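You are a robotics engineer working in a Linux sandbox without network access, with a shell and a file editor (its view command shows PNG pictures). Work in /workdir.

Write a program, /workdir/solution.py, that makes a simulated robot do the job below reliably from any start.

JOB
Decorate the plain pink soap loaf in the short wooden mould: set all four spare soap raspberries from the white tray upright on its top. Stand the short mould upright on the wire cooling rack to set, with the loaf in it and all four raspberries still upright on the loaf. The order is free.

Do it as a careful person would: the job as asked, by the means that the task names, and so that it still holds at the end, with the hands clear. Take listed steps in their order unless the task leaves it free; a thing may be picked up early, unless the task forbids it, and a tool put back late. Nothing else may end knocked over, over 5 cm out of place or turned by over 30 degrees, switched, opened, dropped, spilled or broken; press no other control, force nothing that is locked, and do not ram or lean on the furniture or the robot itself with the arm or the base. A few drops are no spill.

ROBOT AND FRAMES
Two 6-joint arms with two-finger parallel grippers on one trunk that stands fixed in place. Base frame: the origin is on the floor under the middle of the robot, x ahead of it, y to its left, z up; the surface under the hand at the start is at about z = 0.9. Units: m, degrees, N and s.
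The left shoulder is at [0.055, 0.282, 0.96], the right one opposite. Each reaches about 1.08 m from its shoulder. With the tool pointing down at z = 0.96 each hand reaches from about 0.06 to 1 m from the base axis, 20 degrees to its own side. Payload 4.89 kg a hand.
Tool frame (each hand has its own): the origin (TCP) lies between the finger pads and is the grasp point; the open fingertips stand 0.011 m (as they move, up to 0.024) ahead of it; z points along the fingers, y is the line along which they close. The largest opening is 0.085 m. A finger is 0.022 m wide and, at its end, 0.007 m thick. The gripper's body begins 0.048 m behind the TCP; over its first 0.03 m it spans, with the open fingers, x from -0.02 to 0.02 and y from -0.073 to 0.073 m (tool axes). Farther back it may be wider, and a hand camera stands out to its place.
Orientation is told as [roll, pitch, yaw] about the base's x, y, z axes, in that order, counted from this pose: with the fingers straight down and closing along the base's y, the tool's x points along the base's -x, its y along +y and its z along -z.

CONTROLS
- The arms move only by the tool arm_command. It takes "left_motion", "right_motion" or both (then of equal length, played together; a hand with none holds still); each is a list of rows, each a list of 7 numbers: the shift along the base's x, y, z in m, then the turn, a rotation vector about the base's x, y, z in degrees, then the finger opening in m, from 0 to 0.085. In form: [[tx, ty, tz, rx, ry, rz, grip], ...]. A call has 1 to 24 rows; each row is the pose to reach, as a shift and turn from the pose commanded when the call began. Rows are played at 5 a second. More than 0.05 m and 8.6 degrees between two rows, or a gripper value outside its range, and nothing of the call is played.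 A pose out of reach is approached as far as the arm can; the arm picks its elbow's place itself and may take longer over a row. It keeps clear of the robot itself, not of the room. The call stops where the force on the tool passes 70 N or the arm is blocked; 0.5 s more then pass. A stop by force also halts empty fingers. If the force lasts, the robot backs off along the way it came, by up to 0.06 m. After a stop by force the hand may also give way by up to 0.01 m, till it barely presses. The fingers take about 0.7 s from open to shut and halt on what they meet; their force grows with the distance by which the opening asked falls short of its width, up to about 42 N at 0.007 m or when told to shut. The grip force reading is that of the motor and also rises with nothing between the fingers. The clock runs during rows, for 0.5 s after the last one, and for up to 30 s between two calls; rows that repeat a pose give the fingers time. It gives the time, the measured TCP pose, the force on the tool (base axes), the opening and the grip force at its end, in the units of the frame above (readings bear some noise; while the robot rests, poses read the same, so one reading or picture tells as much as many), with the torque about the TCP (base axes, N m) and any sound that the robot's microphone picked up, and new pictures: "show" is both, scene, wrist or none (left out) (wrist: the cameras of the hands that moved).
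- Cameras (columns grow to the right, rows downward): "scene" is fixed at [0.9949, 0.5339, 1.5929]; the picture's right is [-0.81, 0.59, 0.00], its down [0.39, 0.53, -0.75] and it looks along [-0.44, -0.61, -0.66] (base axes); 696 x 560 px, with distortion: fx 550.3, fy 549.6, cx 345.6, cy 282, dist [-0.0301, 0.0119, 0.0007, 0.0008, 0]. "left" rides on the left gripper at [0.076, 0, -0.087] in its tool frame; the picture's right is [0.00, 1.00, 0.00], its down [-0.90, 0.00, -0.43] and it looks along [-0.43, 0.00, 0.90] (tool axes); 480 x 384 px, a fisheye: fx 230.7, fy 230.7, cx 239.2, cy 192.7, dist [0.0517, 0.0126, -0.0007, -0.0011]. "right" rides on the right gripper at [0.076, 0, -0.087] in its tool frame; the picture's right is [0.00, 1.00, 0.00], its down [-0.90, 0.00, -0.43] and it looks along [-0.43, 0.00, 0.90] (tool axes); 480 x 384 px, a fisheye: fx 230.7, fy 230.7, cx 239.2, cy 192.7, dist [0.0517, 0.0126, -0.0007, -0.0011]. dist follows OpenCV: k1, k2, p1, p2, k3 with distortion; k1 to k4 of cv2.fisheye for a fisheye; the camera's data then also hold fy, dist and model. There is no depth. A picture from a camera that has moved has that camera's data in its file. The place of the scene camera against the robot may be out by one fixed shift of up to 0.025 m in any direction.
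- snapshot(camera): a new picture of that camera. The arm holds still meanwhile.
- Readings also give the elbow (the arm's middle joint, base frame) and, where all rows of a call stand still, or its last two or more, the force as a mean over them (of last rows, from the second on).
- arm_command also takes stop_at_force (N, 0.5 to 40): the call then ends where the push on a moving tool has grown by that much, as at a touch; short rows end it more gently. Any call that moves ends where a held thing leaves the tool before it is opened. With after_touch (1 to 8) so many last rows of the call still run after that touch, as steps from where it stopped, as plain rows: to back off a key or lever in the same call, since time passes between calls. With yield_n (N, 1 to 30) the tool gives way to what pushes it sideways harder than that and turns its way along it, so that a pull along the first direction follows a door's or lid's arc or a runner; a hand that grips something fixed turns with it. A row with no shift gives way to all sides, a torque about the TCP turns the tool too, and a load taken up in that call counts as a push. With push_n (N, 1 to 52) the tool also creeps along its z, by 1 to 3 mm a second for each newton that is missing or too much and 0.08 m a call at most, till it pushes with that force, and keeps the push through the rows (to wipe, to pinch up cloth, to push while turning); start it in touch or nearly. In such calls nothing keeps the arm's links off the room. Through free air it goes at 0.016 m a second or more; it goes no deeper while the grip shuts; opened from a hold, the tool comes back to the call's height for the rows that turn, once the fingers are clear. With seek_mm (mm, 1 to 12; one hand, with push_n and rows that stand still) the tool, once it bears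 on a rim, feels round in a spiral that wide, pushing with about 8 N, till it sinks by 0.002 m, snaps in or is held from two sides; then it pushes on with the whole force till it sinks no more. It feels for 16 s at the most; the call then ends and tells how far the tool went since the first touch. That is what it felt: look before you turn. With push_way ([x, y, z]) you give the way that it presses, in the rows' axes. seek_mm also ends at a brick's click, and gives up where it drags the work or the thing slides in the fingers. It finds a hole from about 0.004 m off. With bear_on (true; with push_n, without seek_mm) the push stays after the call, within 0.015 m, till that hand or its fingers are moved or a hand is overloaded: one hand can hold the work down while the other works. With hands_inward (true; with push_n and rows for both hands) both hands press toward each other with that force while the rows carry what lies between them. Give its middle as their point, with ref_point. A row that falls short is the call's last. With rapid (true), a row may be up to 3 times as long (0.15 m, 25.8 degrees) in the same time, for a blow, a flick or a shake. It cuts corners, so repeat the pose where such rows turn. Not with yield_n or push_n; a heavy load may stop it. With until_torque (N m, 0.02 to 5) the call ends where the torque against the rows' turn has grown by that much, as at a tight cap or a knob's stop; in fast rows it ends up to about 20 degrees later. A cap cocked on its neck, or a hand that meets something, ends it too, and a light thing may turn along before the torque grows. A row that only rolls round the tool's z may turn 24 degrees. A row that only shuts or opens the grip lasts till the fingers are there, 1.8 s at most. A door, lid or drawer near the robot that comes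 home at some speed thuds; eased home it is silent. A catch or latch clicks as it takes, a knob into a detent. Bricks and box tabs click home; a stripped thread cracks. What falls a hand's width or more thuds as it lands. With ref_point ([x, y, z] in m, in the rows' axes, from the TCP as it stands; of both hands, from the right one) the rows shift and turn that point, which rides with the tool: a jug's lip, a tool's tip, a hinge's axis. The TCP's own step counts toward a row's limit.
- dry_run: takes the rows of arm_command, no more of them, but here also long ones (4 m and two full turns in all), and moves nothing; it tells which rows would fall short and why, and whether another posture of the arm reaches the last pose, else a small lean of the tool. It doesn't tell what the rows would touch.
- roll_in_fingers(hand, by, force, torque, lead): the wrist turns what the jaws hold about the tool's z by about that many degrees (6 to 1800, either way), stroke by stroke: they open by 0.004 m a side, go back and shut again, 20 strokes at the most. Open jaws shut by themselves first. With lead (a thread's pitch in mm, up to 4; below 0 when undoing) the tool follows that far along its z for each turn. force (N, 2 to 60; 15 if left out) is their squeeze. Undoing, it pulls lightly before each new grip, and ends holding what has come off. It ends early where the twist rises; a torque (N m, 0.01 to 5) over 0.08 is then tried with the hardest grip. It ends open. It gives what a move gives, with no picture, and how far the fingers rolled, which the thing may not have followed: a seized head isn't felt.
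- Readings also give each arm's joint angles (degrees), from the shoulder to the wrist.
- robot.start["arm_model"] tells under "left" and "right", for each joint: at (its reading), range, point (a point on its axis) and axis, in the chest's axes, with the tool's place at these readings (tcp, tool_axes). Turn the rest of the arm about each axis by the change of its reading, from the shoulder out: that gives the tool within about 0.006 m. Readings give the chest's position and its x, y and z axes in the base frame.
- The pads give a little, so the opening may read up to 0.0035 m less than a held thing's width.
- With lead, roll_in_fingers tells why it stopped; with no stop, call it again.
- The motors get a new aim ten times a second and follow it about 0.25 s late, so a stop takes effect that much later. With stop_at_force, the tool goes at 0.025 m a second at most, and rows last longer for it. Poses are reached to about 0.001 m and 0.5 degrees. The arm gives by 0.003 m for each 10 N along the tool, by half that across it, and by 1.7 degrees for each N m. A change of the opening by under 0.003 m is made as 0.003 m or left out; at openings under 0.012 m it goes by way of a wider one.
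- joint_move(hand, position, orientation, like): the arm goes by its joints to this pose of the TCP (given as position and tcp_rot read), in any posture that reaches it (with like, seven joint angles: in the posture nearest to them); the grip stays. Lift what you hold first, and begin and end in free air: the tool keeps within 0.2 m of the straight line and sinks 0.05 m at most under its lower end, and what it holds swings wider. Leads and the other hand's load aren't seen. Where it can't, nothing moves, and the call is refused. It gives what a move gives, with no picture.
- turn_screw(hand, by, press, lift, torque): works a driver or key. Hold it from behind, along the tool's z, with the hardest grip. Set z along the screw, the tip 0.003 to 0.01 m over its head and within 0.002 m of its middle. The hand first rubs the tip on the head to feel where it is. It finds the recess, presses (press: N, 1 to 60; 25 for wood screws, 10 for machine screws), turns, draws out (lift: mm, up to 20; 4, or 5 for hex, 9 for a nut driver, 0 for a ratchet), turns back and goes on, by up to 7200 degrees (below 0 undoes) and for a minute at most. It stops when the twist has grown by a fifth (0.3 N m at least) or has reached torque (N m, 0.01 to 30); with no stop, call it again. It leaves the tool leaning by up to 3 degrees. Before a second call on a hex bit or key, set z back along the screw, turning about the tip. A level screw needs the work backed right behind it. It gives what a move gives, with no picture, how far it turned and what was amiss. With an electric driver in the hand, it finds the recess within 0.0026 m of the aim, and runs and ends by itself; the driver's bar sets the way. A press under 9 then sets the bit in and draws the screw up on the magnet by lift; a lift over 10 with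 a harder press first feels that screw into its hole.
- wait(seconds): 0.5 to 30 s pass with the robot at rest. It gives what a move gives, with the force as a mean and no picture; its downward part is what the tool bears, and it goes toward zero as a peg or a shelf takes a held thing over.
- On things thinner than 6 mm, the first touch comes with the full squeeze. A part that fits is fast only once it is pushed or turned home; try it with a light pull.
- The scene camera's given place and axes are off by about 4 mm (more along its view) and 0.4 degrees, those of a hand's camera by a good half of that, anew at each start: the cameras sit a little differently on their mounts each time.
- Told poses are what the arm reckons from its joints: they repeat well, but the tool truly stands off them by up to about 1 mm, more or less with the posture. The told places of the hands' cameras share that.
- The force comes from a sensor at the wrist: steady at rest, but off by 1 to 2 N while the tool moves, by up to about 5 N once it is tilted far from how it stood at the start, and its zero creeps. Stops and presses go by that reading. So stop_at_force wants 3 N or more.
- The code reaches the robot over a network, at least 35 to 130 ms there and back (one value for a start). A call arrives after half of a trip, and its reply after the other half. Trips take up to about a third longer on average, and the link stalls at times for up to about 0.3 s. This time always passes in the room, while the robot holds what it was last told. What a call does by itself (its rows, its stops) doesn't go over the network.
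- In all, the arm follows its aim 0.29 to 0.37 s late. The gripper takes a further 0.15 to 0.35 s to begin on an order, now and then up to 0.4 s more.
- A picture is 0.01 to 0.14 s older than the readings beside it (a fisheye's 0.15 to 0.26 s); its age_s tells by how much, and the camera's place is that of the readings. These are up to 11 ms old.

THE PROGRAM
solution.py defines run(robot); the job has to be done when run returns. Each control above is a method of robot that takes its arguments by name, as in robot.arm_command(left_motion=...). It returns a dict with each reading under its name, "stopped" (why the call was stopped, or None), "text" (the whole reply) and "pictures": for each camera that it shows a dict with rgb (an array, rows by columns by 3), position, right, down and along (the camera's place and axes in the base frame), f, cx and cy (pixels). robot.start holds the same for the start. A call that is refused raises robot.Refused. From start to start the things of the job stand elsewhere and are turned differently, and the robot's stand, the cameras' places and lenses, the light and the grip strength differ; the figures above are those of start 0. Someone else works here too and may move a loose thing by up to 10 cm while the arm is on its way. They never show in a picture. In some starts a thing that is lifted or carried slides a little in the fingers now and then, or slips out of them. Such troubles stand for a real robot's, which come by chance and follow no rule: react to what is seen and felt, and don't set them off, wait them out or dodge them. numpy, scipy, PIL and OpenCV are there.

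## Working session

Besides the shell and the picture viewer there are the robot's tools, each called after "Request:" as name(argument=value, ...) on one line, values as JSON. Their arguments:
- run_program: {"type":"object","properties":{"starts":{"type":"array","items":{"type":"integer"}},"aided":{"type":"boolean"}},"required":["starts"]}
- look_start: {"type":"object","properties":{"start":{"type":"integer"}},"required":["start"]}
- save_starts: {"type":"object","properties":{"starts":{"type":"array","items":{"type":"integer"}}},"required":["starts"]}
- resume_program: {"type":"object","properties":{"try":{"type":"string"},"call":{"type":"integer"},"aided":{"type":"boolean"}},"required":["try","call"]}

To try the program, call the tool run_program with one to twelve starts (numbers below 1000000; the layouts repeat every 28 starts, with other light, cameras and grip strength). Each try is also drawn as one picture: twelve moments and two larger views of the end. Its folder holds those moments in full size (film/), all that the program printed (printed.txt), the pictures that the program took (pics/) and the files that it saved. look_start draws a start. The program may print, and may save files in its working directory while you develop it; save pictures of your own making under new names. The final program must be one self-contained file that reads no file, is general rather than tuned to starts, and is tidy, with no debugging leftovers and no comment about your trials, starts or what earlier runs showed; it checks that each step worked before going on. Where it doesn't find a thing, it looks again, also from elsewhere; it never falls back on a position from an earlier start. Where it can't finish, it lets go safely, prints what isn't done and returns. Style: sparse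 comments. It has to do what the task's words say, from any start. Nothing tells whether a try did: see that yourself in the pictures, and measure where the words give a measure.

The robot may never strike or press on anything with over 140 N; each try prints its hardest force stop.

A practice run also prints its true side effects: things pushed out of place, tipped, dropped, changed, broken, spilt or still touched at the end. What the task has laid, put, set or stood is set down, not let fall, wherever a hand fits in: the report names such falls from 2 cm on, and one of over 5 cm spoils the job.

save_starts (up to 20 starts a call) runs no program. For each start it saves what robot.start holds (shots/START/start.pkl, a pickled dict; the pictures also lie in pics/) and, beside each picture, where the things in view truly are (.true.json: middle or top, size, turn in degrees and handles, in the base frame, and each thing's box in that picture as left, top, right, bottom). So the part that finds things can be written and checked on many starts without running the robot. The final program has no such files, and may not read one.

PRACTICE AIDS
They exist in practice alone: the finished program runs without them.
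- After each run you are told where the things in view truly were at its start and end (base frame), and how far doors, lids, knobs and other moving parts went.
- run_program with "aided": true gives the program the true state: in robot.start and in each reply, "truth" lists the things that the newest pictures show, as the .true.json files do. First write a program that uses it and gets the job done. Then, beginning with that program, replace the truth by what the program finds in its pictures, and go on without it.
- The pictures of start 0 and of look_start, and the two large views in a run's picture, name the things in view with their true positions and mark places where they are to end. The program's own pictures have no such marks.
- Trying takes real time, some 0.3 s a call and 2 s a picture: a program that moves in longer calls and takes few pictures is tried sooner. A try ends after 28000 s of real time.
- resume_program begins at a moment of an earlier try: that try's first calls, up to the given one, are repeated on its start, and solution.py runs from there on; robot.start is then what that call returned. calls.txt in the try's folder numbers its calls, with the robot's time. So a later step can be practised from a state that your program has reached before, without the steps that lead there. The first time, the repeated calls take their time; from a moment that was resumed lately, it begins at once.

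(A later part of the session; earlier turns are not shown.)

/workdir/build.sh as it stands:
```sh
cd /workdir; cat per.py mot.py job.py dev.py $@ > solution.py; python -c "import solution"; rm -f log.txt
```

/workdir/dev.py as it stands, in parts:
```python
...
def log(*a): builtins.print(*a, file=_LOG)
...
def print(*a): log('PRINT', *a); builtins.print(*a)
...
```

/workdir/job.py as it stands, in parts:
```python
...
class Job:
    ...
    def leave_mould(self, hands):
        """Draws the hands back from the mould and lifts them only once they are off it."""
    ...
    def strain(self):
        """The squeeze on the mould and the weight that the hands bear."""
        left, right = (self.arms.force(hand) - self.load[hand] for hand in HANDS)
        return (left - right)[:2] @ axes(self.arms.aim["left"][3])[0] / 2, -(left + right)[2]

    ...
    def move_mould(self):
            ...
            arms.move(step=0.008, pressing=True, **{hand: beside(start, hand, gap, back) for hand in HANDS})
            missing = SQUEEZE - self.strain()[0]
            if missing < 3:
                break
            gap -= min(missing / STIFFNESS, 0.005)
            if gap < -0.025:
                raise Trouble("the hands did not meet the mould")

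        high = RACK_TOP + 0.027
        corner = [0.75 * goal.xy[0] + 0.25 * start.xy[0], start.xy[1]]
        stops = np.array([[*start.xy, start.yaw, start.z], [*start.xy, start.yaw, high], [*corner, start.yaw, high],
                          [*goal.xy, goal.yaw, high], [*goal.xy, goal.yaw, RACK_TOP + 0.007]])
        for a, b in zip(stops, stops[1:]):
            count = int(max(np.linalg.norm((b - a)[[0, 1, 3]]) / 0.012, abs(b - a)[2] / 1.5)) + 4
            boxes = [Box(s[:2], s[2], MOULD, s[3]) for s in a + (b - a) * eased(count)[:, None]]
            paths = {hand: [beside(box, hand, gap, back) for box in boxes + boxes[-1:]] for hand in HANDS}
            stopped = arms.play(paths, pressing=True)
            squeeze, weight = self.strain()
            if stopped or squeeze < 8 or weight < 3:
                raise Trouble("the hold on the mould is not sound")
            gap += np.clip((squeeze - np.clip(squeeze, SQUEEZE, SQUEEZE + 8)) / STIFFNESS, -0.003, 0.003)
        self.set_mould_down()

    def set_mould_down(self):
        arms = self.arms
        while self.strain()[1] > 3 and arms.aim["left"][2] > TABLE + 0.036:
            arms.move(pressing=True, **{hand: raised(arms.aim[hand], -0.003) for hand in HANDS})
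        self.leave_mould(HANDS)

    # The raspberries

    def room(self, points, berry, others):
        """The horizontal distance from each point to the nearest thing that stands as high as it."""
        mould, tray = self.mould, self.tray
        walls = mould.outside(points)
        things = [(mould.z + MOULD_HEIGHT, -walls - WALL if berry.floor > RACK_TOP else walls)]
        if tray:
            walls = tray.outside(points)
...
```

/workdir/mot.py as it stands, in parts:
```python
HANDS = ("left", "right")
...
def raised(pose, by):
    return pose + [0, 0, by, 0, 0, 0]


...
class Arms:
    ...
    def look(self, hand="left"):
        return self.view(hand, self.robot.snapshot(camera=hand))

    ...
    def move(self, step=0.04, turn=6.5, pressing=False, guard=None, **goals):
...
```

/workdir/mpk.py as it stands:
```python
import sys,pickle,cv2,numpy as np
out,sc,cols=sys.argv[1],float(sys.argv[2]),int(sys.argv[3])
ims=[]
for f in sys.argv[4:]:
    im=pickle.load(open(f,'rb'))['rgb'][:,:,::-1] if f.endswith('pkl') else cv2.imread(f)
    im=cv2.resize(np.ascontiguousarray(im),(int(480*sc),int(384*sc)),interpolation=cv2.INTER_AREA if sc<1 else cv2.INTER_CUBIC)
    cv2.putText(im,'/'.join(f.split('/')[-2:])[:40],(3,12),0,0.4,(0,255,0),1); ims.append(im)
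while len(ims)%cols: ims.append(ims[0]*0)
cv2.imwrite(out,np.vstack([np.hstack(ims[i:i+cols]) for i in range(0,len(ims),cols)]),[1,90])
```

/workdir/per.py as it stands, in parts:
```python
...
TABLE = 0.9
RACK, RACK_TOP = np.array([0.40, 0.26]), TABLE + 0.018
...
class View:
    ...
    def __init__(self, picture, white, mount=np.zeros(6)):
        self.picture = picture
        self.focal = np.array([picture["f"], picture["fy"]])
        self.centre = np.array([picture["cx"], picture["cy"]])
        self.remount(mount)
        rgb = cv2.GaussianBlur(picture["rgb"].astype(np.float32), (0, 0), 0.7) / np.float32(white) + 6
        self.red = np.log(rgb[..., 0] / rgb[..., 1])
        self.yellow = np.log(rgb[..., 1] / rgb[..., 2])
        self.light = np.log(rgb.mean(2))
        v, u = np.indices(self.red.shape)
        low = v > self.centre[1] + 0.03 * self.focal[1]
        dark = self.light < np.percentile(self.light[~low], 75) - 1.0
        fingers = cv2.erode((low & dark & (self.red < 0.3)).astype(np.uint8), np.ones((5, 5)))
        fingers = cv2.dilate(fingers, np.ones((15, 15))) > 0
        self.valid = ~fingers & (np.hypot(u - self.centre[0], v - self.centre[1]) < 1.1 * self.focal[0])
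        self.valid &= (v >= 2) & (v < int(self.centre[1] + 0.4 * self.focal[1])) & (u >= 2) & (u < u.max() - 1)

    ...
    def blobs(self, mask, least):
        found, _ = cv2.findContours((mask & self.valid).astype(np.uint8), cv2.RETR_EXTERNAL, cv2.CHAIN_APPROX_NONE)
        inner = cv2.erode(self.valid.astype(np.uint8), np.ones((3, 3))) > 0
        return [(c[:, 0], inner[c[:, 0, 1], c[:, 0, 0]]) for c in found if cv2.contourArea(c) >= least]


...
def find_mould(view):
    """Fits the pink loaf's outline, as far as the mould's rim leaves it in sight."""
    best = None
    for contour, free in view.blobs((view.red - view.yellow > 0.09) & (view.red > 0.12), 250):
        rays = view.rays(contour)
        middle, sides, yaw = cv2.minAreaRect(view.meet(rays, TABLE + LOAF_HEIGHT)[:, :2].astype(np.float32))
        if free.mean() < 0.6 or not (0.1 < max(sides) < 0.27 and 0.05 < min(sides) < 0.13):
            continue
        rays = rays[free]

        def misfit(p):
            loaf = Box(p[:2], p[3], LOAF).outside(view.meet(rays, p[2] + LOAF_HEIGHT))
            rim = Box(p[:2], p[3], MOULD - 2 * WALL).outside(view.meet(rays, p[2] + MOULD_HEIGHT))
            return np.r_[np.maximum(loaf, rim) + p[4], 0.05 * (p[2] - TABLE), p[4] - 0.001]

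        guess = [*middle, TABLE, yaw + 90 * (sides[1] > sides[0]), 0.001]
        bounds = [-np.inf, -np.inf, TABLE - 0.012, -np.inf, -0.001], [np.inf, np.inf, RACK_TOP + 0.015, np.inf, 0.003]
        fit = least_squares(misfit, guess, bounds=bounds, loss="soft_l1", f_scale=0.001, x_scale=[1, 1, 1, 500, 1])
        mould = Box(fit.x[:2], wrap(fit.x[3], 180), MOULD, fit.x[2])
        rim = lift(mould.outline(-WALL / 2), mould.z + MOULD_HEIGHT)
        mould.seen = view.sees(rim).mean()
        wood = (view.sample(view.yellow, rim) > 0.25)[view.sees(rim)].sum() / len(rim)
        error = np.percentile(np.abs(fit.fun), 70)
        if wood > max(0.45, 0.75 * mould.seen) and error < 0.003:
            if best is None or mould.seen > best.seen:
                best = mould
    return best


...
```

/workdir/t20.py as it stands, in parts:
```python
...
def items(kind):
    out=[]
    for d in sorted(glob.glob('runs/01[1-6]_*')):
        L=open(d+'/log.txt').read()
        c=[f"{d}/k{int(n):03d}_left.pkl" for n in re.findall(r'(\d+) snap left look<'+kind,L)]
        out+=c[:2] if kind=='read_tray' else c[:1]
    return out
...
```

Request:
resume_program(try="020_start222", call=19)

```text
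start 222: the program ran to its end; ended at 38 s after 3 calls; force stops 0; side effects: small mould is still touched; picture: runs/021_start222/film.png
truly, at the start (base frame, m): spare soap raspberry middle [0.613, 0.137, 0.91], turned -20.0 degrees; top of the plain soap loaf top [0.9, 0.171, 0.956], turned 4.0 degrees; spare soap raspberry middle [0.635, 0.093, 0.91], turned 54.0 degrees; spare soap raspberry middle [0.737, 0.18, 0.91], turned -123.0 degrees; spare soap raspberry middle [0.717, 0.108, 0.91], turned -177.0 degrees; short soap mould middle [0.9, 0.171, 0.931], turned 4.0 degrees; drying rack top [0.45, -0.109, 0.918], turned -90.0 degrees; cooling rack middle [0.45, -0.109, 0.909], turned -90.0 degrees; lifting ribbon middle [0.74, -0.276, 0.924], its own corners [[0.767, -0.32, 0.979], [0.8, -0.293, 0.979], [0.676, -0.221, 0.9], [0.658, -0.259, 0.9]], 74% lying open; soap raspberry middle [0.768, -0.337, 0.984], turned -51.0 degrees; soap raspberry middle [0.809, -0.299, 0.984], turned -51.0 degrees; soap raspberry middle [0.799, -0.347, 0.985], turned -51.0 degrees; soap raspberry middle [0.819, -0.326, 0.983], turned -51.0 degrees; leaf nozzle middle [0.719, -0.383, 0.91], turned 67.0 degrees; soap raspberry middle [0.806, -0.383, 0.984], turned -51.0 degrees; soap raspberry middle [0.826, -0.365, 0.983], turned -51.0 degrees
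truly, at the end (base frame, m): spare soap raspberry middle [0.613, 0.137, 0.91], turned -20.0 degrees; top of the plain soap loaf top [0.458, -0.087, 0.999], turned 0.0 degrees; spare soap raspberry middle [0.635, 0.093, 0.91], turned 54.0 degrees; spare soap raspberry middle [0.737, 0.18, 0.91], turned -123.0 degrees; spare soap raspberry middle [0.67, 0.162, 0.91], turned 180.0 degrees; short soap mould middle [0.457, -0.088, 0.974], turned 0.0 degrees; plain soap loaf middle [0.457, -0.088, 0.975], turned 0.0 degrees; cooling rack middle [0.45, -0.109, 0.909], turned -90.0 degrees; embed tray middle [0.68, 0.131, 0.905], turned -90.0 degrees; lifting ribbon middle [0.74, -0.276, 0.924], its own corners [[0.767, -0.32, 0.979], [0.8, -0.293, 0.979], [0.676, -0.221, 0.9], [0.658, -0.259, 0.9]], 74% lying open; leaf nozzle middle [0.719, -0.383, 0.91], turned 67.0 degrees; soap raspberry middle [0.768, -0.337, 0.984], turned -51.0 degrees; soap raspberry middle [0.809, -0.299, 0.984], turned -51.0 degrees; soap raspberry middle [0.799, -0.347, 0.985], turned -51.0 degrees; soap raspberry middle [0.819, -0.326, 0.983], turned -51.0 degrees; soap raspberry middle [0.806, -0.383, 0.984], turned -51.0 degrees
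time: 37.6
left_position: [0.442, -0.0232, 0.9865]
left_tcp_rot: [-13.4, 43.6, 81.8]
left_force: [0.9, 34.3, 0.2]
left_torque: [0.04, 0.45, -0.05]
left_grip_width: 0.0865
left_grasp_force: 3.6
left_joint angles: [20.6, 7.0, 0.0, 126.7, 161.5, 52.7, 117.3]
right_position: [0.4427, -0.1519, 0.9883]
right_tcp_rot: [13.8, 43.6, -80.4]
right_force: [0.7, -33.6, -2.7]
right_torque: [-0.16, -0.03, -0.13]
right_grip_width: 0.0865
right_grasp_force: 3.0
right_joint angles: [-5.8, -10.7, 0.0, 136.0, 129.6, 44.8, 81.9]
left joints allow a turn about the tool's z of: [290.0, -50.0]
right joints allow a turn about the tool's z of: [90.0, -250.0]
```

Request:
resume_program(try="020_start222", call=20)

```text
start 222: the program ran to its end; ended at 40 s after 3 calls; force stops 0; side effects: small mould is still touched; picture: runs/022_start222/film.png
truly, at the start (base frame, m): spare soap raspberry middle [0.613, 0.137, 0.91], turned -20.0 degrees; top of the plain soap loaf top [0.9, 0.171, 0.956], turned 4.0 degrees; spare soap raspberry middle [0.635, 0.093, 0.91], turned 54.0 degrees; spare soap raspberry middle [0.737, 0.18, 0.91], turned -123.0 degrees; spare soap raspberry middle [0.717, 0.108, 0.91], turned -177.0 degrees; short soap mould middle [0.9, 0.171, 0.931], turned 4.0 degrees; drying rack top [0.45, -0.109, 0.918], turned -90.0 degrees; cooling rack middle [0.45, -0.109, 0.909], turned -90.0 degrees; lifting ribbon middle [0.74, -0.276, 0.924], its own corners [[0.767, -0.32, 0.979], [0.8, -0.293, 0.979], [0.676, -0.221, 0.9], [0.658, -0.259, 0.9]], 74% lying open; soap raspberry middle [0.768, -0.337, 0.984], turned -51.0 degrees; soap raspberry middle [0.809, -0.299, 0.984], turned -51.0 degrees; soap raspberry middle [0.799, -0.347,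 0.985], turned -51.0 degrees; soap raspberry middle [0.819, -0.326, 0.983], turned -51.0 degrees; leaf nozzle middle [0.719, -0.383, 0.91], turned 67.0 degrees; soap raspberry middle [0.806, -0.383, 0.984], turned -51.0 degrees; soap raspberry middle [0.826, -0.365, 0.983], turned -51.0 degrees
truly, at the end (base frame, m): spare soap raspberry middle [0.613, 0.137, 0.91], turned -20.0 degrees; top of the plain soap loaf top [0.45, -0.109, 0.999], turned 0.0 degrees; spare soap raspberry middle [0.635, 0.093, 0.91], turned 54.0 degrees; spare soap raspberry middle [0.737, 0.18, 0.91], turned -123.0 degrees; spare soap raspberry middle [0.67, 0.162, 0.91], turned 180.0 degrees; short soap mould middle [0.448, -0.11, 0.974], turned 0.0 degrees; plain soap loaf middle [0.448, -0.11, 0.975], turned 0.0 degrees; cooling rack middle [0.45, -0.109, 0.909], turned -90.0 degrees; embed tray middle [0.68, 0.131, 0.905], turned -90.0 degrees; lifting ribbon middle [0.74, -0.276, 0.924], its own corners [[0.767, -0.32, 0.979], [0.8, -0.293, 0.979], [0.676, -0.221, 0.9], [0.658, -0.259, 0.9]], 74% lying open; leaf nozzle middle [0.719, -0.383, 0.91], turned 67.0 degrees; soap raspberry middle [0.768, -0.337, 0.984], turned -51.0 degrees; soap raspberry middle [0.809, -0.299, 0.984], turned -51.0 degrees; soap raspberry middle [0.799, -0.347, 0.985], turned -51.0 degrees; soap raspberry middle [0.819, -0.326, 0.983], turned -51.0 degrees; blue piping bag middle [0.663, -0.533, 0.914]
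time: 39.5
left_position: [0.4338, -0.0453, 0.9859]
left_tcp_rot: [-13.4, 43.6, 81.3]
left_force: [0.5, 35.4, 0.1]
left_torque: [-0.03, 0.26, 0.1]
left_grip_width: 0.0865
left_grasp_force: 3.7
left_joint angles: [23.6, 8.7, 0.0, 125.4, 163.5, 53.9, 120.1]
right_position: [0.4332, -0.1739, 0.9885]
right_tcp_rot: [13.8, 43.6, -81.0]
right_force: [0.2, -34.0, 1.0]
right_torque: [-0.14, 0.04, -0.18]
right_grip_width: 0.0865
right_grasp_force: 3.1
right_joint angles: [-9.8, -14.3, 0.0, 137.5, 124.0, 44.7, 77.0]
left joints allow a turn about the tool's z of: [290.0, -50.0]
right joints allow a turn about the tool's z of: [90.0, -250.0]
```

Request:
resume_program(try="020_start222", call=21)

```text
start 222: the program ran to its end; ended at 41 s after 3 calls; force stops 0; side effects: short soap mould was let fall 2 cm into its place; picture: runs/023_start222/film.png
truly, at the start (base frame, m): spare soap raspberry middle [0.613, 0.137, 0.91], turned -20.0 degrees; top of the plain soap loaf top [0.9, 0.171, 0.956], turned 4.0 degrees; spare soap raspberry middle [0.635, 0.093, 0.91], turned 54.0 degrees; spare soap raspberry middle [0.737, 0.18, 0.91], turned -123.0 degrees; spare soap raspberry middle [0.717, 0.108, 0.91], turned -177.0 degrees; short soap mould middle [0.9, 0.171, 0.931], turned 4.0 degrees; drying rack top [0.45, -0.109, 0.918], turned -90.0 degrees; cooling rack middle [0.45, -0.109, 0.909], turned -90.0 degrees; lifting ribbon middle [0.74, -0.276, 0.924], its own corners [[0.767, -0.32, 0.979], [0.8, -0.293, 0.979], [0.676, -0.221, 0.9], [0.658, -0.259, 0.9]], 74% lying open; soap raspberry middle [0.768, -0.337, 0.984], turned -51.0 degrees; soap raspberry middle [0.809, -0.299, 0.984], turned -51.0 degrees; soap raspberry middle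 [0.799, -0.347, 0.985], turned -51.0 degrees; soap raspberry middle [0.819, -0.326, 0.983], turned -51.0 degrees; leaf nozzle middle [0.719, -0.383, 0.91], turned 67.0 degrees; soap raspberry middle [0.806, -0.383, 0.984], turned -51.0 degrees; soap raspberry middle [0.826, -0.365, 0.983], turned -51.0 degrees
truly, at the end (base frame, m): spare soap raspberry middle [0.613, 0.137, 0.91], turned -20.0 degrees; top of the plain soap loaf top [0.443, -0.11, 0.974], turned -2.0 degrees; spare soap raspberry middle [0.635, 0.093, 0.91], turned 54.0 degrees; spare soap raspberry middle [0.737, 0.18, 0.91], turned -123.0 degrees; spare soap raspberry middle [0.67, 0.162, 0.91], turned 180.0 degrees; short soap mould middle [0.442, -0.11, 0.949], turned -2.0 degrees; plain soap loaf middle [0.443, -0.11, 0.951], turned -2.0 degrees; cooling rack middle [0.45, -0.109, 0.909], turned -90.0 degrees; embed tray middle [0.68, 0.131, 0.905], turned -90.0 degrees; lifting ribbon middle [0.74, -0.276, 0.924], its own corners [[0.767, -0.32, 0.979], [0.8, -0.293, 0.979], [0.676, -0.221, 0.9], [0.658, -0.259, 0.9]], 74% lying open; leaf nozzle middle [0.719, -0.383, 0.91], turned 67.0 degrees; soap raspberry middle [0.768, -0.337, 0.984], turned -51.0 degrees; soap raspberry middle [0.809, -0.299, 0.984], turned -51.0 degrees; soap raspberry middle [0.799, -0.347, 0.985], turned -51.0 degrees; blue piping bag middle [0.663, -0.533, 0.914]; soap raspberry middle [0.819, -0.326, 0.983], turned -51.0 degrees
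time: 40.9
left_position: [0.4341, -0.0261, 0.9858]
left_tcp_rot: [-13.7, 44.0, 80.8]
left_force: [0.1, 0.0, 0.1]
left_torque: [0.0, 0.09, -0.03]
left_grip_width: 0.0851
left_grasp_force: 0.1
left_joint angles: [21.0, 6.9, 0.0, 127.5, 162.2, 52.2, 117.1]
right_position: [0.433, -0.1934, 0.9889]
right_tcp_rot: [13.7, 43.7, -81.1]
right_force: [0.1, 0.8, 1.0]
right_torque: [-0.16, 0.02, -0.01]
right_grip_width: 0.0851
right_grasp_force: 0.0
right_joint angles: [-13.3, -15.6, 0.0, 137.3, 118.9, 44.6, 72.2]
left joints allow a turn about the tool's z of: [290.0, -50.0]
right joints allow a turn about the tool's z of: [100.0, -240.0]
stopped in row 4 (left hand): the held thing left the tool; the commanded pose is now the measured one
```

```bash
cd /workdir && ls runs/022_start222 runs/022_start222/pics; python mpk.py 2>&1 | head -3; python - <<'EOF'
import cv2, numpy as np
d='runs/022_start222/'
s=cv2.imread(d+'v_scene.png'); l=cv2.imread(d+'v_left.png'); r=cv2.imread(d+'v_right.png')
s=cv2.resize(s[60:380,280:696],None,fx=2.3,fy=2.3,interpolation=cv2.INTER_CUBIC)
b=np.hstack([l,r]); W=max(b.shape[1],s.shape[1])
pad=lambda a: np.pad(a,((0,0),(0,W-a.shape[1]),(0,0)))
cv2.imwrite('pics/m.png',np.vstack([pad(s),pad(b)]))
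EOF
```

```text
runs/022_start222:
calls.txt
film
film.png
pics
printed.txt
solution.py
v_left.png
v_right.png
v_scene.png

runs/022_start222/pics:
028_scene.json
028_scene.png
029_left.json
029_left.png
030_right.json
030_right.png
Traceback (most recent call last):
  File "/workdir/mpk.py", line 2, in <module>
    out,sc,cols=sys.argv[1],float(sys.argv[2]),int(sys.argv[3])
```

View /workdir/pics/m.png

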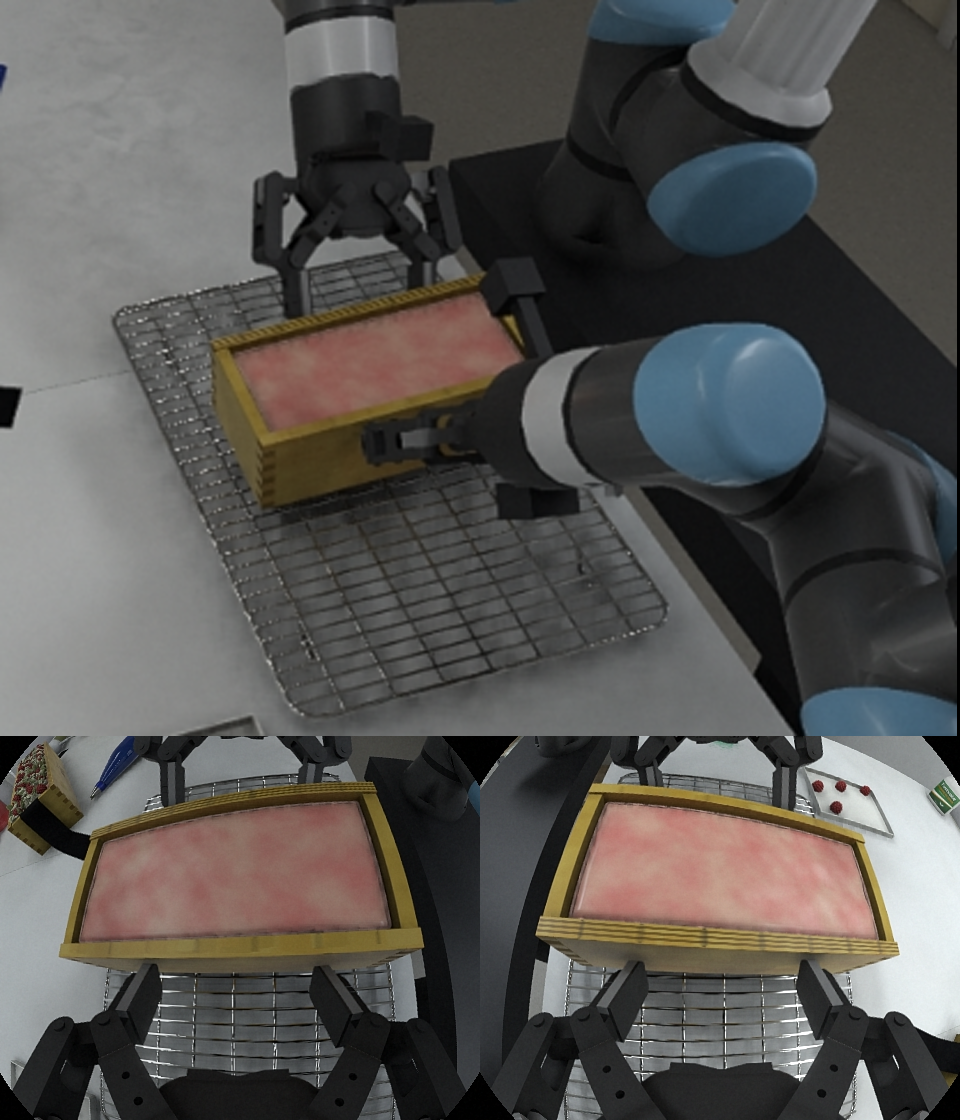

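Request:
resume_program(try="020_start222", call=18)

```text
start 222: the program ran to its end; ended at 32 s after 3 calls; force stops 0; side effects: small mould is still touched; picture: runs/024_start222/film.png
truly, at the start (base frame, m): spare soap raspberry middle [0.613, 0.137, 0.91], turned -20.0 degrees; top of the plain soap loaf top [0.9, 0.171, 0.956], turned 4.0 degrees; spare soap raspberry middle [0.635, 0.093, 0.91], turned 54.0 degrees; spare soap raspberry middle [0.737, 0.18, 0.91], turned -123.0 degrees; spare soap raspberry middle [0.717, 0.108, 0.91], turned -177.0 degrees; short soap mould middle [0.9, 0.171, 0.931], turned 4.0 degrees; drying rack top [0.45, -0.109, 0.918], turned -90.0 degrees; cooling rack middle [0.45, -0.109, 0.909], turned -90.0 degrees; lifting ribbon middle [0.74, -0.276, 0.924], its own corners [[0.767, -0.32, 0.979], [0.8, -0.293, 0.979], [0.676, -0.221, 0.9], [0.658, -0.259, 0.9]], 74% lying open; soap raspberry middle [0.768, -0.337, 0.984], turned -51.0 degrees; soap raspberry middle [0.809, -0.299, 0.984], turned -51.0 degrees; soap raspberry middle [0.799, -0.347, 0.985], turned -51.0 degrees; soap raspberry middle [0.819, -0.326, 0.983], turned -51.0 degrees; leaf nozzle middle [0.719, -0.383, 0.91], turned 67.0 degrees; soap raspberry middle [0.806, -0.383, 0.984], turned -51.0 degrees; soap raspberry middle [0.826, -0.365, 0.983], turned -51.0 degrees
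truly, at the end (base frame, m): top of the plain soap loaf top [0.563, 0.171, 0.999], turned 4.0 degrees; spare soap raspberry middle [0.635, 0.093, 0.91], turned 54.0 degrees; spare soap raspberry middle [0.737, 0.18, 0.91], turned -123.0 degrees; spare soap raspberry middle [0.67, 0.162, 0.91], turned 180.0 degrees; short soap mould middle [0.562, 0.171, 0.974], turned 4.0 degrees; plain soap loaf middle [0.562, 0.171, 0.975], turned 4.0 degrees; embed tray middle [0.68, 0.131, 0.905], turned -90.0 degrees; cooling rack middle [0.45, -0.109, 0.909], turned -90.0 degrees; lifting ribbon middle [0.74, -0.276, 0.924], its own corners [[0.767, -0.32, 0.979], [0.8, -0.293, 0.979], [0.676, -0.221, 0.9], [0.658, -0.259, 0.9]], 74% lying open
time: 32.1
left_position: [0.5431, 0.2345, 0.9875]
left_tcp_rot: [-14.0, 43.9, 84.4]
left_force: [-1.8, 31.6, -3.7]
left_torque: [0.09, 0.19, -0.19]
left_grip_width: 0.0865
left_grasp_force: 2.9
left_joint angles: [-15.4, -0.1, 0.0, 125.2, 124.0, 44.4, 74.2]
right_position: [0.5533, 0.1056, 0.9865]
right_tcp_rot: [13.2, 43.6, -77.3]
right_force: [2.9, -31.2, -3.4]
right_torque: [-0.27, 0.14, 0.05]
right_grip_width: 0.0855
right_grasp_force: 1.3
right_joint angles: [23.7, 24.2, 0.0, 102.7, 153.5, 52.0, 115.6]
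left joints allow a turn about the tool's z of: [250.0, -100.0]
right joints allow a turn about the tool's z of: [60.0, -290.0]
```

Request:
resume_program(try="020_start222", call=16)

```text
start 222: the program ran to its end; ended at 24 s after 3 calls; force stops 0; side effects: small mould is still touched; picture: runs/025_start222/film.png
truly, at the start (base frame, m): spare soap raspberry middle [0.613, 0.137, 0.91], turned -20.0 degrees; top of the plain soap loaf top [0.9, 0.171, 0.956], turned 4.0 degrees; spare soap raspberry middle [0.635, 0.093, 0.91], turned 54.0 degrees; spare soap raspberry middle [0.737, 0.18, 0.91], turned -123.0 degrees; spare soap raspberry middle [0.717, 0.108, 0.91], turned -177.0 degrees; short soap mould middle [0.9, 0.171, 0.931], turned 4.0 degrees; drying rack top [0.45, -0.109, 0.918], turned -90.0 degrees; cooling rack middle [0.45, -0.109, 0.909], turned -90.0 degrees; lifting ribbon middle [0.74, -0.276, 0.924], its own corners [[0.767, -0.32, 0.979], [0.8, -0.293, 0.979], [0.676, -0.221, 0.9], [0.658, -0.259, 0.9]], 74% lying open; soap raspberry middle [0.768, -0.337, 0.984], turned -51.0 degrees; soap raspberry middle [0.809, -0.299, 0.984], turned -51.0 degrees; soap raspberry middle [0.799, -0.347, 0.985], turned -51.0 degrees; soap raspberry middle [0.819, -0.326, 0.983], turned -51.0 degrees; leaf nozzle middle [0.719, -0.383, 0.91], turned 67.0 degrees; soap raspberry middle [0.806, -0.383, 0.984], turned -51.0 degrees; soap raspberry middle [0.826, -0.365, 0.983], turned -51.0 degrees
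truly, at the end (base frame, m): spare soap raspberry middle [0.613, 0.137, 0.91], turned -20.0 degrees; top of the plain soap loaf top [0.903, 0.171, 0.999], turned 4.0 degrees; spare soap raspberry middle [0.635, 0.093, 0.91], turned 54.0 degrees; spare soap raspberry middle [0.737, 0.18, 0.91], turned -123.0 degrees; spare soap raspberry middle [0.717, 0.108, 0.91], turned -177.0 degrees; short soap mould middle [0.902, 0.171, 0.974], turned 4.0 degrees; drying rack top [0.45, -0.109, 0.918], turned -90.0 degrees; plain soap loaf middle [0.902, 0.171, 0.975], turned 4.0 degrees; alcohol spray middle [1.1, 0.311, 1.012], turned -70.0 degrees; embed tray middle [0.68, 0.131, 0.905], turned -90.0 degrees; alcohol spray trigger middle [1.09, 0.34, 1.08], turned to -0.0 degrees (shut 0.0, open 20.0); soap raspberry middle [0.809, -0.299, 0.984], turned -51.0 degrees; lifting ribbon middle [0.74, -0.276, 0.924], its own corners [[0.767, -0.32, 0.979], [0.8, -0.293, 0.979], [0.676, -0.221, 0.9], [0.658, -0.259, 0.9]], 74% lying open; soap raspberry middle [0.819, -0.326, 0.983], turned -51.0 degrees
truly, parts that move: alcohol spray trigger turns from 0 (shut) to 20 (open) degrees: -0 at the start, -0 to -0 on the way, -0 at the end
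time: 24.1
left_position: [0.8847, 0.2348, 0.9865]
left_tcp_rot: [-13.9, 44.0, 84.4]
left_force: [-1.2, 23.1, -3.4]
left_torque: [0.07, 0.18, -0.18]
left_grip_width: 0.0855
left_grasp_force: 1.4
left_joint angles: [-8.6, 44.4, 0.0, 63.0, 113.0, 44.6, 83.8]
right_position: [0.8945, 0.1056, 0.9854]
right_tcp_rot: [13.4, 43.6, -76.8]
right_force: [1.2, -22.4, -4.4]
right_torque: [-0.18, 0.03, 0.21]
right_grip_width: 0.0855
right_grasp_force: 0.8
right_joint angles: [14.8, 68.0, 0.0, 21.5, 109.1, 48.4, 104.5]
left joints allow a turn about the tool's z of: [260.0, -90.0]
right joints allow a turn about the tool's z of: [70.0, -280.0]
```

```bash
cd /workdir && cat > solution.py <<'EOF'
import numpy as np
def show(tag, r):
    print(tag, 'L', r['left_position'], r['left_force'], r['left_grip_width'], r['left_grasp_force'], '| R', r['right_position'][2], r['right_force'], r['right_grip_width'], r['right_grasp_force'], r['stopped'] or '')
def run(robot):
    show('start', robot.start)
    show('wait', robot.wait(seconds=2))
    def mv(dy, dz):
        return robot.arm_command(left_motion=[[0, dy, dz, 0, 0, 0, 0.085]] * 3, right_motion=[[0, -dy, dz, 0, 0, 0, 0.085]] * 3)
    for k in range(3):
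        show('down', mv(0, -0.003))
    for k in range(3):
        show('apart', mv(0.0015, 0))
    show('wait', robot.wait(seconds=2))
    for k in range(3):
        show('together', mv(-0.0015, 0))
    for k in range(8):
        show('down', mv(0, -0.003))
EOF
```

```text
(no output)
```

Request:
resume_program(try="020_start222", call=20)

```text
start 222: the program ran to its end; ended at 67 s after 19 calls; force stops 0; side effects: small mould is still touched; picture: runs/026_start222/film.png
truly, at the start (base frame, m): spare soap raspberry middle [0.613, 0.137, 0.91], turned -20.0 degrees; top of the plain soap loaf top [0.9, 0.171, 0.956], turned 4.0 degrees; spare soap raspberry middle [0.635, 0.093, 0.91], turned 54.0 degrees; spare soap raspberry middle [0.737, 0.18, 0.91], turned -123.0 degrees; spare soap raspberry middle [0.717, 0.108, 0.91], turned -177.0 degrees; short soap mould middle [0.9, 0.171, 0.931], turned 4.0 degrees; drying rack top [0.45, -0.109, 0.918], turned -90.0 degrees; cooling rack middle [0.45, -0.109, 0.909], turned -90.0 degrees; lifting ribbon middle [0.74, -0.276, 0.924], its own corners [[0.767, -0.32, 0.979], [0.8, -0.293, 0.979], [0.676, -0.221, 0.9], [0.658, -0.259, 0.9]], 74% lying open; soap raspberry middle [0.768, -0.337, 0.984], turned -51.0 degrees; soap raspberry middle [0.809, -0.299, 0.984], turned -51.0 degrees; soap raspberry middle [0.799, -0.347, 0.985], turned -51.0 degrees; soap raspberry middle [0.819, -0.326, 0.983], turned -51.0 degrees; leaf nozzle middle [0.719, -0.383, 0.91], turned 67.0 degrees; soap raspberry middle [0.806, -0.383, 0.984], turned -51.0 degrees; soap raspberry middle [0.826, -0.365, 0.983], turned -51.0 degrees
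truly, at the end (base frame, m): spare soap raspberry middle [0.613, 0.137, 0.91], turned -20.0 degrees; top of the plain soap loaf top [0.447, -0.11, 0.974], turned -1.0 degrees; spare soap raspberry middle [0.635, 0.093, 0.91], turned 54.0 degrees; spare soap raspberry middle [0.737, 0.18, 0.91], turned -123.0 degrees; spare soap raspberry middle [0.67, 0.162, 0.91], turned 180.0 degrees; short soap mould middle [0.447, -0.11, 0.949], turned -1.0 degrees; plain soap loaf middle [0.447, -0.11, 0.951], turned -1.0 degrees; cooling rack middle [0.45, -0.109, 0.909], turned -90.0 degrees; embed tray middle [0.68, 0.131, 0.905], turned -90.0 degrees; lifting ribbon middle [0.74, -0.276, 0.924], its own corners [[0.767, -0.32, 0.979], [0.8, -0.293, 0.979], [0.676, -0.221, 0.9], [0.658, -0.259, 0.9]], 74% lying open; leaf nozzle middle [0.719, -0.383, 0.91], turned 67.0 degrees; soap raspberry middle [0.768, -0.337, 0.984], turned -51.0 degrees; soap raspberry middle [0.809, -0.299, 0.984], turned -51.0 degrees; soap raspberry middle [0.799, -0.347, 0.985], turned -51.0 degrees; soap raspberry middle [0.819, -0.326, 0.983], turned -51.0 degrees; blue piping bag middle [0.663, -0.533, 0.914]
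start L [0.4338, -0.0453, 0.9859] [0.5, 35.4, 0.1] 0.0865 3.7 | R 0.9885 [0.2, -34.0, 1.0] 0.0865 3.1 
wait L [0.4338, -0.0453, 0.9858] [0.3, 35.2, 0.2] 0.0865 3.8 | R 0.9885 [0.5, -34.0, 1.3] 0.0865 2.8 
down L [0.4339, -0.0453, 0.9826] [-0.3, 35.1, 0.8] 0.0865 3.4 | R 0.9852 [0.1, -34.3, 1.9] 0.0865 3.0 
down L [0.4336, -0.0454, 0.9799] [0.4, 34.8, 1.0] 0.0865 3.7 | R 0.9823 [0.2, -34.6, 1.5] 0.0865 3.0 
down L [0.4338, -0.0457, 0.9769] [-0.1, 34.4, 0.4] 0.0865 3.3 | R 0.9791 [0.3, -34.6, 1.2] 0.0865 3.6 
apart L [0.4334, -0.045, 0.9775] [0.3, 29.4, 0.5] 0.0865 2.8 | R 0.9787 [-0.1, -29.1, 1.4] 0.0865 3.3 
apart L [0.4333, -0.0452, 0.9769] [-0.5, 24.6, 0.3] 0.0865 3.4 | R 0.9792 [0.7, -24.0, 1.5] 0.0865 2.5 
apart L [0.4329, -0.0453, 0.9773] [0.1, 20.4, 0.5] 0.0865 3.2 | R 0.9783 [0.5, -20.1, 1.3] 0.0865 3.1 
wait L [0.4329, -0.0453, 0.9773] [0.1, 20.4, 0.5] 0.0865 2.8 | R 0.9783 [0.3, -19.7, 1.4] 0.0865 3.3 
together L [0.4332, -0.0455, 0.9774] [-0.8, 24.4, 0.7] 0.0865 3.1 | R 0.9787 [1.1, -23.0, 1.6] 0.0865 2.8 
together L [0.4335, -0.0454, 0.9773] [-0.7, 29.9, 0.5] 0.0865 3.5 | R 0.979 [0.7, -29.1, 1.5] 0.0865 2.8 
together L [0.4334, -0.0456, 0.9775] [-0.7, 35.4, 0.6] 0.0865 3.1 | R 0.9788 [0.8, -35.2, 1.4] 0.0865 3.3 
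down L [0.4335, -0.0457, 0.9744] [0.0, 35.2, 0.5] 0.0865 3.6 | R 0.9757 [0.5, -34.1, 1.6] 0.0865 3.2 
down L [0.4336, -0.0456, 0.9714] [0.5, 34.3, 1.4] 0.0865 3.2 | R 0.9737 [0.3, -34.1, 1.7] 0.0865 3.7 
down L [0.4338, -0.0457, 0.9687] [0.5, 34.9, 1.0] 0.0865 3.5 | R 0.9705 [0.6, -34.3, 1.7] 0.0865 3.1 
down L [0.4337, -0.0458, 0.9666] [-0.5, 34.8, 1.0] 0.0868 3.7 | R 0.9675 [1.2, -34.0, 1.8] 0.0865 3.6 
down L [0.4337, -0.0457, 0.9644] [-0.7, 33.1, 1.1] 0.0868 3.8 | R 0.9646 [1.9, -33.2, 1.7] 0.0865 3.5 
down L [0.433, -0.0458, 0.9617] [-1.8, 34.4, 0.8] 0.0871 4.9 | R 0.9619 [2.0, -34.2, 1.8] 0.0868 4.7 
down L [0.4324, -0.0459, 0.9602] [-3.7, 32.6, 4.3] 0.0874 6.2 | R 0.9608 [-1.1, -34.6, 5.8] 0.0868 5.0 
down L [0.4324, -0.046, 0.9589] [-2.0, 32.1, 9.4] 0.0874 6.3 | R 0.9593 [-3.9, -32.5, 9.5] 0.0874 6.1
```

```bash
cd /workdir && python - <<'EOF'
import json, cv2, numpy as np, glob
src = open('per.py').read()
ns = {}; exec(src, ns)
def load(run):
    f = sorted(glob.glob(f'runs/{run}_start222/pics/*_left.png'))[-1]
    p = json.load(open(f[:-4] + '.json')); p['rgb'] = cv2.imread(f)[..., ::-1]
    return p
ps = {r: load(r) for r in ('025', '024', '021', '022', '023')}
print(ps['025'].keys())
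import pickle
w = ns['white_of'](load('025') | {'rgb': cv2.imread(sorted(glob.glob('runs/020_start222/pics/*_left.png'))[0])[..., ::-1]})
def view(p):
    p = dict(p)
    p.setdefault('f', p.get('fx')); 
    return ns['View'](p, w)
m = {}
for r, p in ps.items():
    v = view(p); m[r] = (v.red - v.yellow > 0.09) & (v.red > 0.12) & v.valid
for r in m: print(r, m[r].sum(), round((m[r] & m['025']).sum() / m['025'].sum(), 3))
cv2.imwrite('pics/m.png', np.hstack([m[r].astype(np.uint8) * 255 for r in m])[::2, ::2])
EOF
```

```text
dict_keys(['position', 'right', 'down', 'along', 'f', 'cx', 'cy', 'fy', 'dist', 'model', 'age_s', 'rgb'])
025 33108 1.0
024 32490 0.962
021 33910 0.976
022 34266 0.977
023 22253 0.667
```

```bash
cd /workdir && python - <<'EOF'
import re
p = open('per.py').read()
p = p.replace("""        self.light = np.log(rgb.mean(2))
""", """        self.light = np.log(rgb.mean(2))
        self.pink = (self.red - self.yellow > 0.09) & (self.red > 0.12)
""")
p = p.replace("view.blobs((view.red - view.yellow > 0.09) & (view.red > 0.12), 250)", "view.blobs(view.pink, 250)")
open('per.py', 'w').write(p)
j = open('job.py').read()
j = j.replace("""        high = RACK_TOP + 0.027
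        corner""", """        gripped, high = arms.look(), RACK_TOP + 0.027
        corner""")
j = j.replace("""            if stopped or squeeze < 8 or weight < 3:
""", """            if stopped or squeeze < 8 or (weight < 3 and arms.look().pink[gripped.pink & gripped.valid].mean() < 0.8):
""")
old = j[j.index("    def set_mould_down(self):"):j.index("    # The raspberries")]
new = '''    def set_mould_down(self):
        """Lowers the mould till the hands are felt to press it lightly on what is beneath."""
        arms = self.arms
        squeeze, weight = self.strain()
        pressed = min(weight, 0) - 4.5
        while squeeze > 6 and weight > pressed and arms.aim["left"][2] > TABLE + 0.036:
            arms.move(pressing=True, **{hand: raised(arms.aim[hand], -0.002) for hand in HANDS})
            squeeze, weight = self.strain()
        self.leave_mould(HANDS)

'''
j = j.replace(old, new)
open('job.py', 'w').write(j)
EOF
sh build.sh; awk 'length>120' per.py mot.py job.py; diff <(cat per.py mot.py job.py) bak/final_v1.py
```

```text
77d76
<         self.pink = (self.red - self.yellow > 0.09) & (self.red > 0.12)
133c132
<     for contour, free in view.blobs(view.pink, 250):
---
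>     for contour, free in view.blobs((view.red - view.yellow > 0.09) & (view.red > 0.12), 250):
772c771
<         gripped, high = arms.look(), RACK_TOP + 0.027
---
>         high = RACK_TOP + 0.027
782c781
<             if stopped or squeeze < 8 or (weight < 3 and arms.look().pink[gripped.pink & gripped.valid].mean() < 0.8):
---
>             if stopped or squeeze < 8 or weight < 3:
788d786
<         """Lowers the mould till the hands are felt to press it lightly on what is beneath."""
790,794c788,789
<         squeeze, weight = self.strain()
<         pressed = min(weight, 0) - 4.5
<         while squeeze > 6 and weight > pressed and arms.aim["left"][2] > TABLE + 0.036:
<             arms.move(pressing=True, **{hand: raised(arms.aim[hand], -0.002) for hand in HANDS})
<             squeeze, weight = self.strain()
---
>         while self.strain()[1] > 3 and arms.aim["left"][2] > TABLE + 0.036:
>             arms.move(pressing=True, **{hand: raised(arms.aim[hand], -0.003) for hand in HANDS})
```

```bash
cd /workdir && python - <<'EOF'
j = open('job.py').read()
j = j.replace("""            if stopped or squeeze < 8 or (weight < 3 and arms.look().pink[gripped.pink & gripped.valid].mean() < 0.8):
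""", """            slid = weight < 3 and arms.look().pink[gripped.pink & gripped.valid].mean() < 0.8
            if stopped or squeeze < 8 or slid:
""")
open('job.py', 'w').write(j)
EOF
sh build.sh
```

```text
(no output)
```

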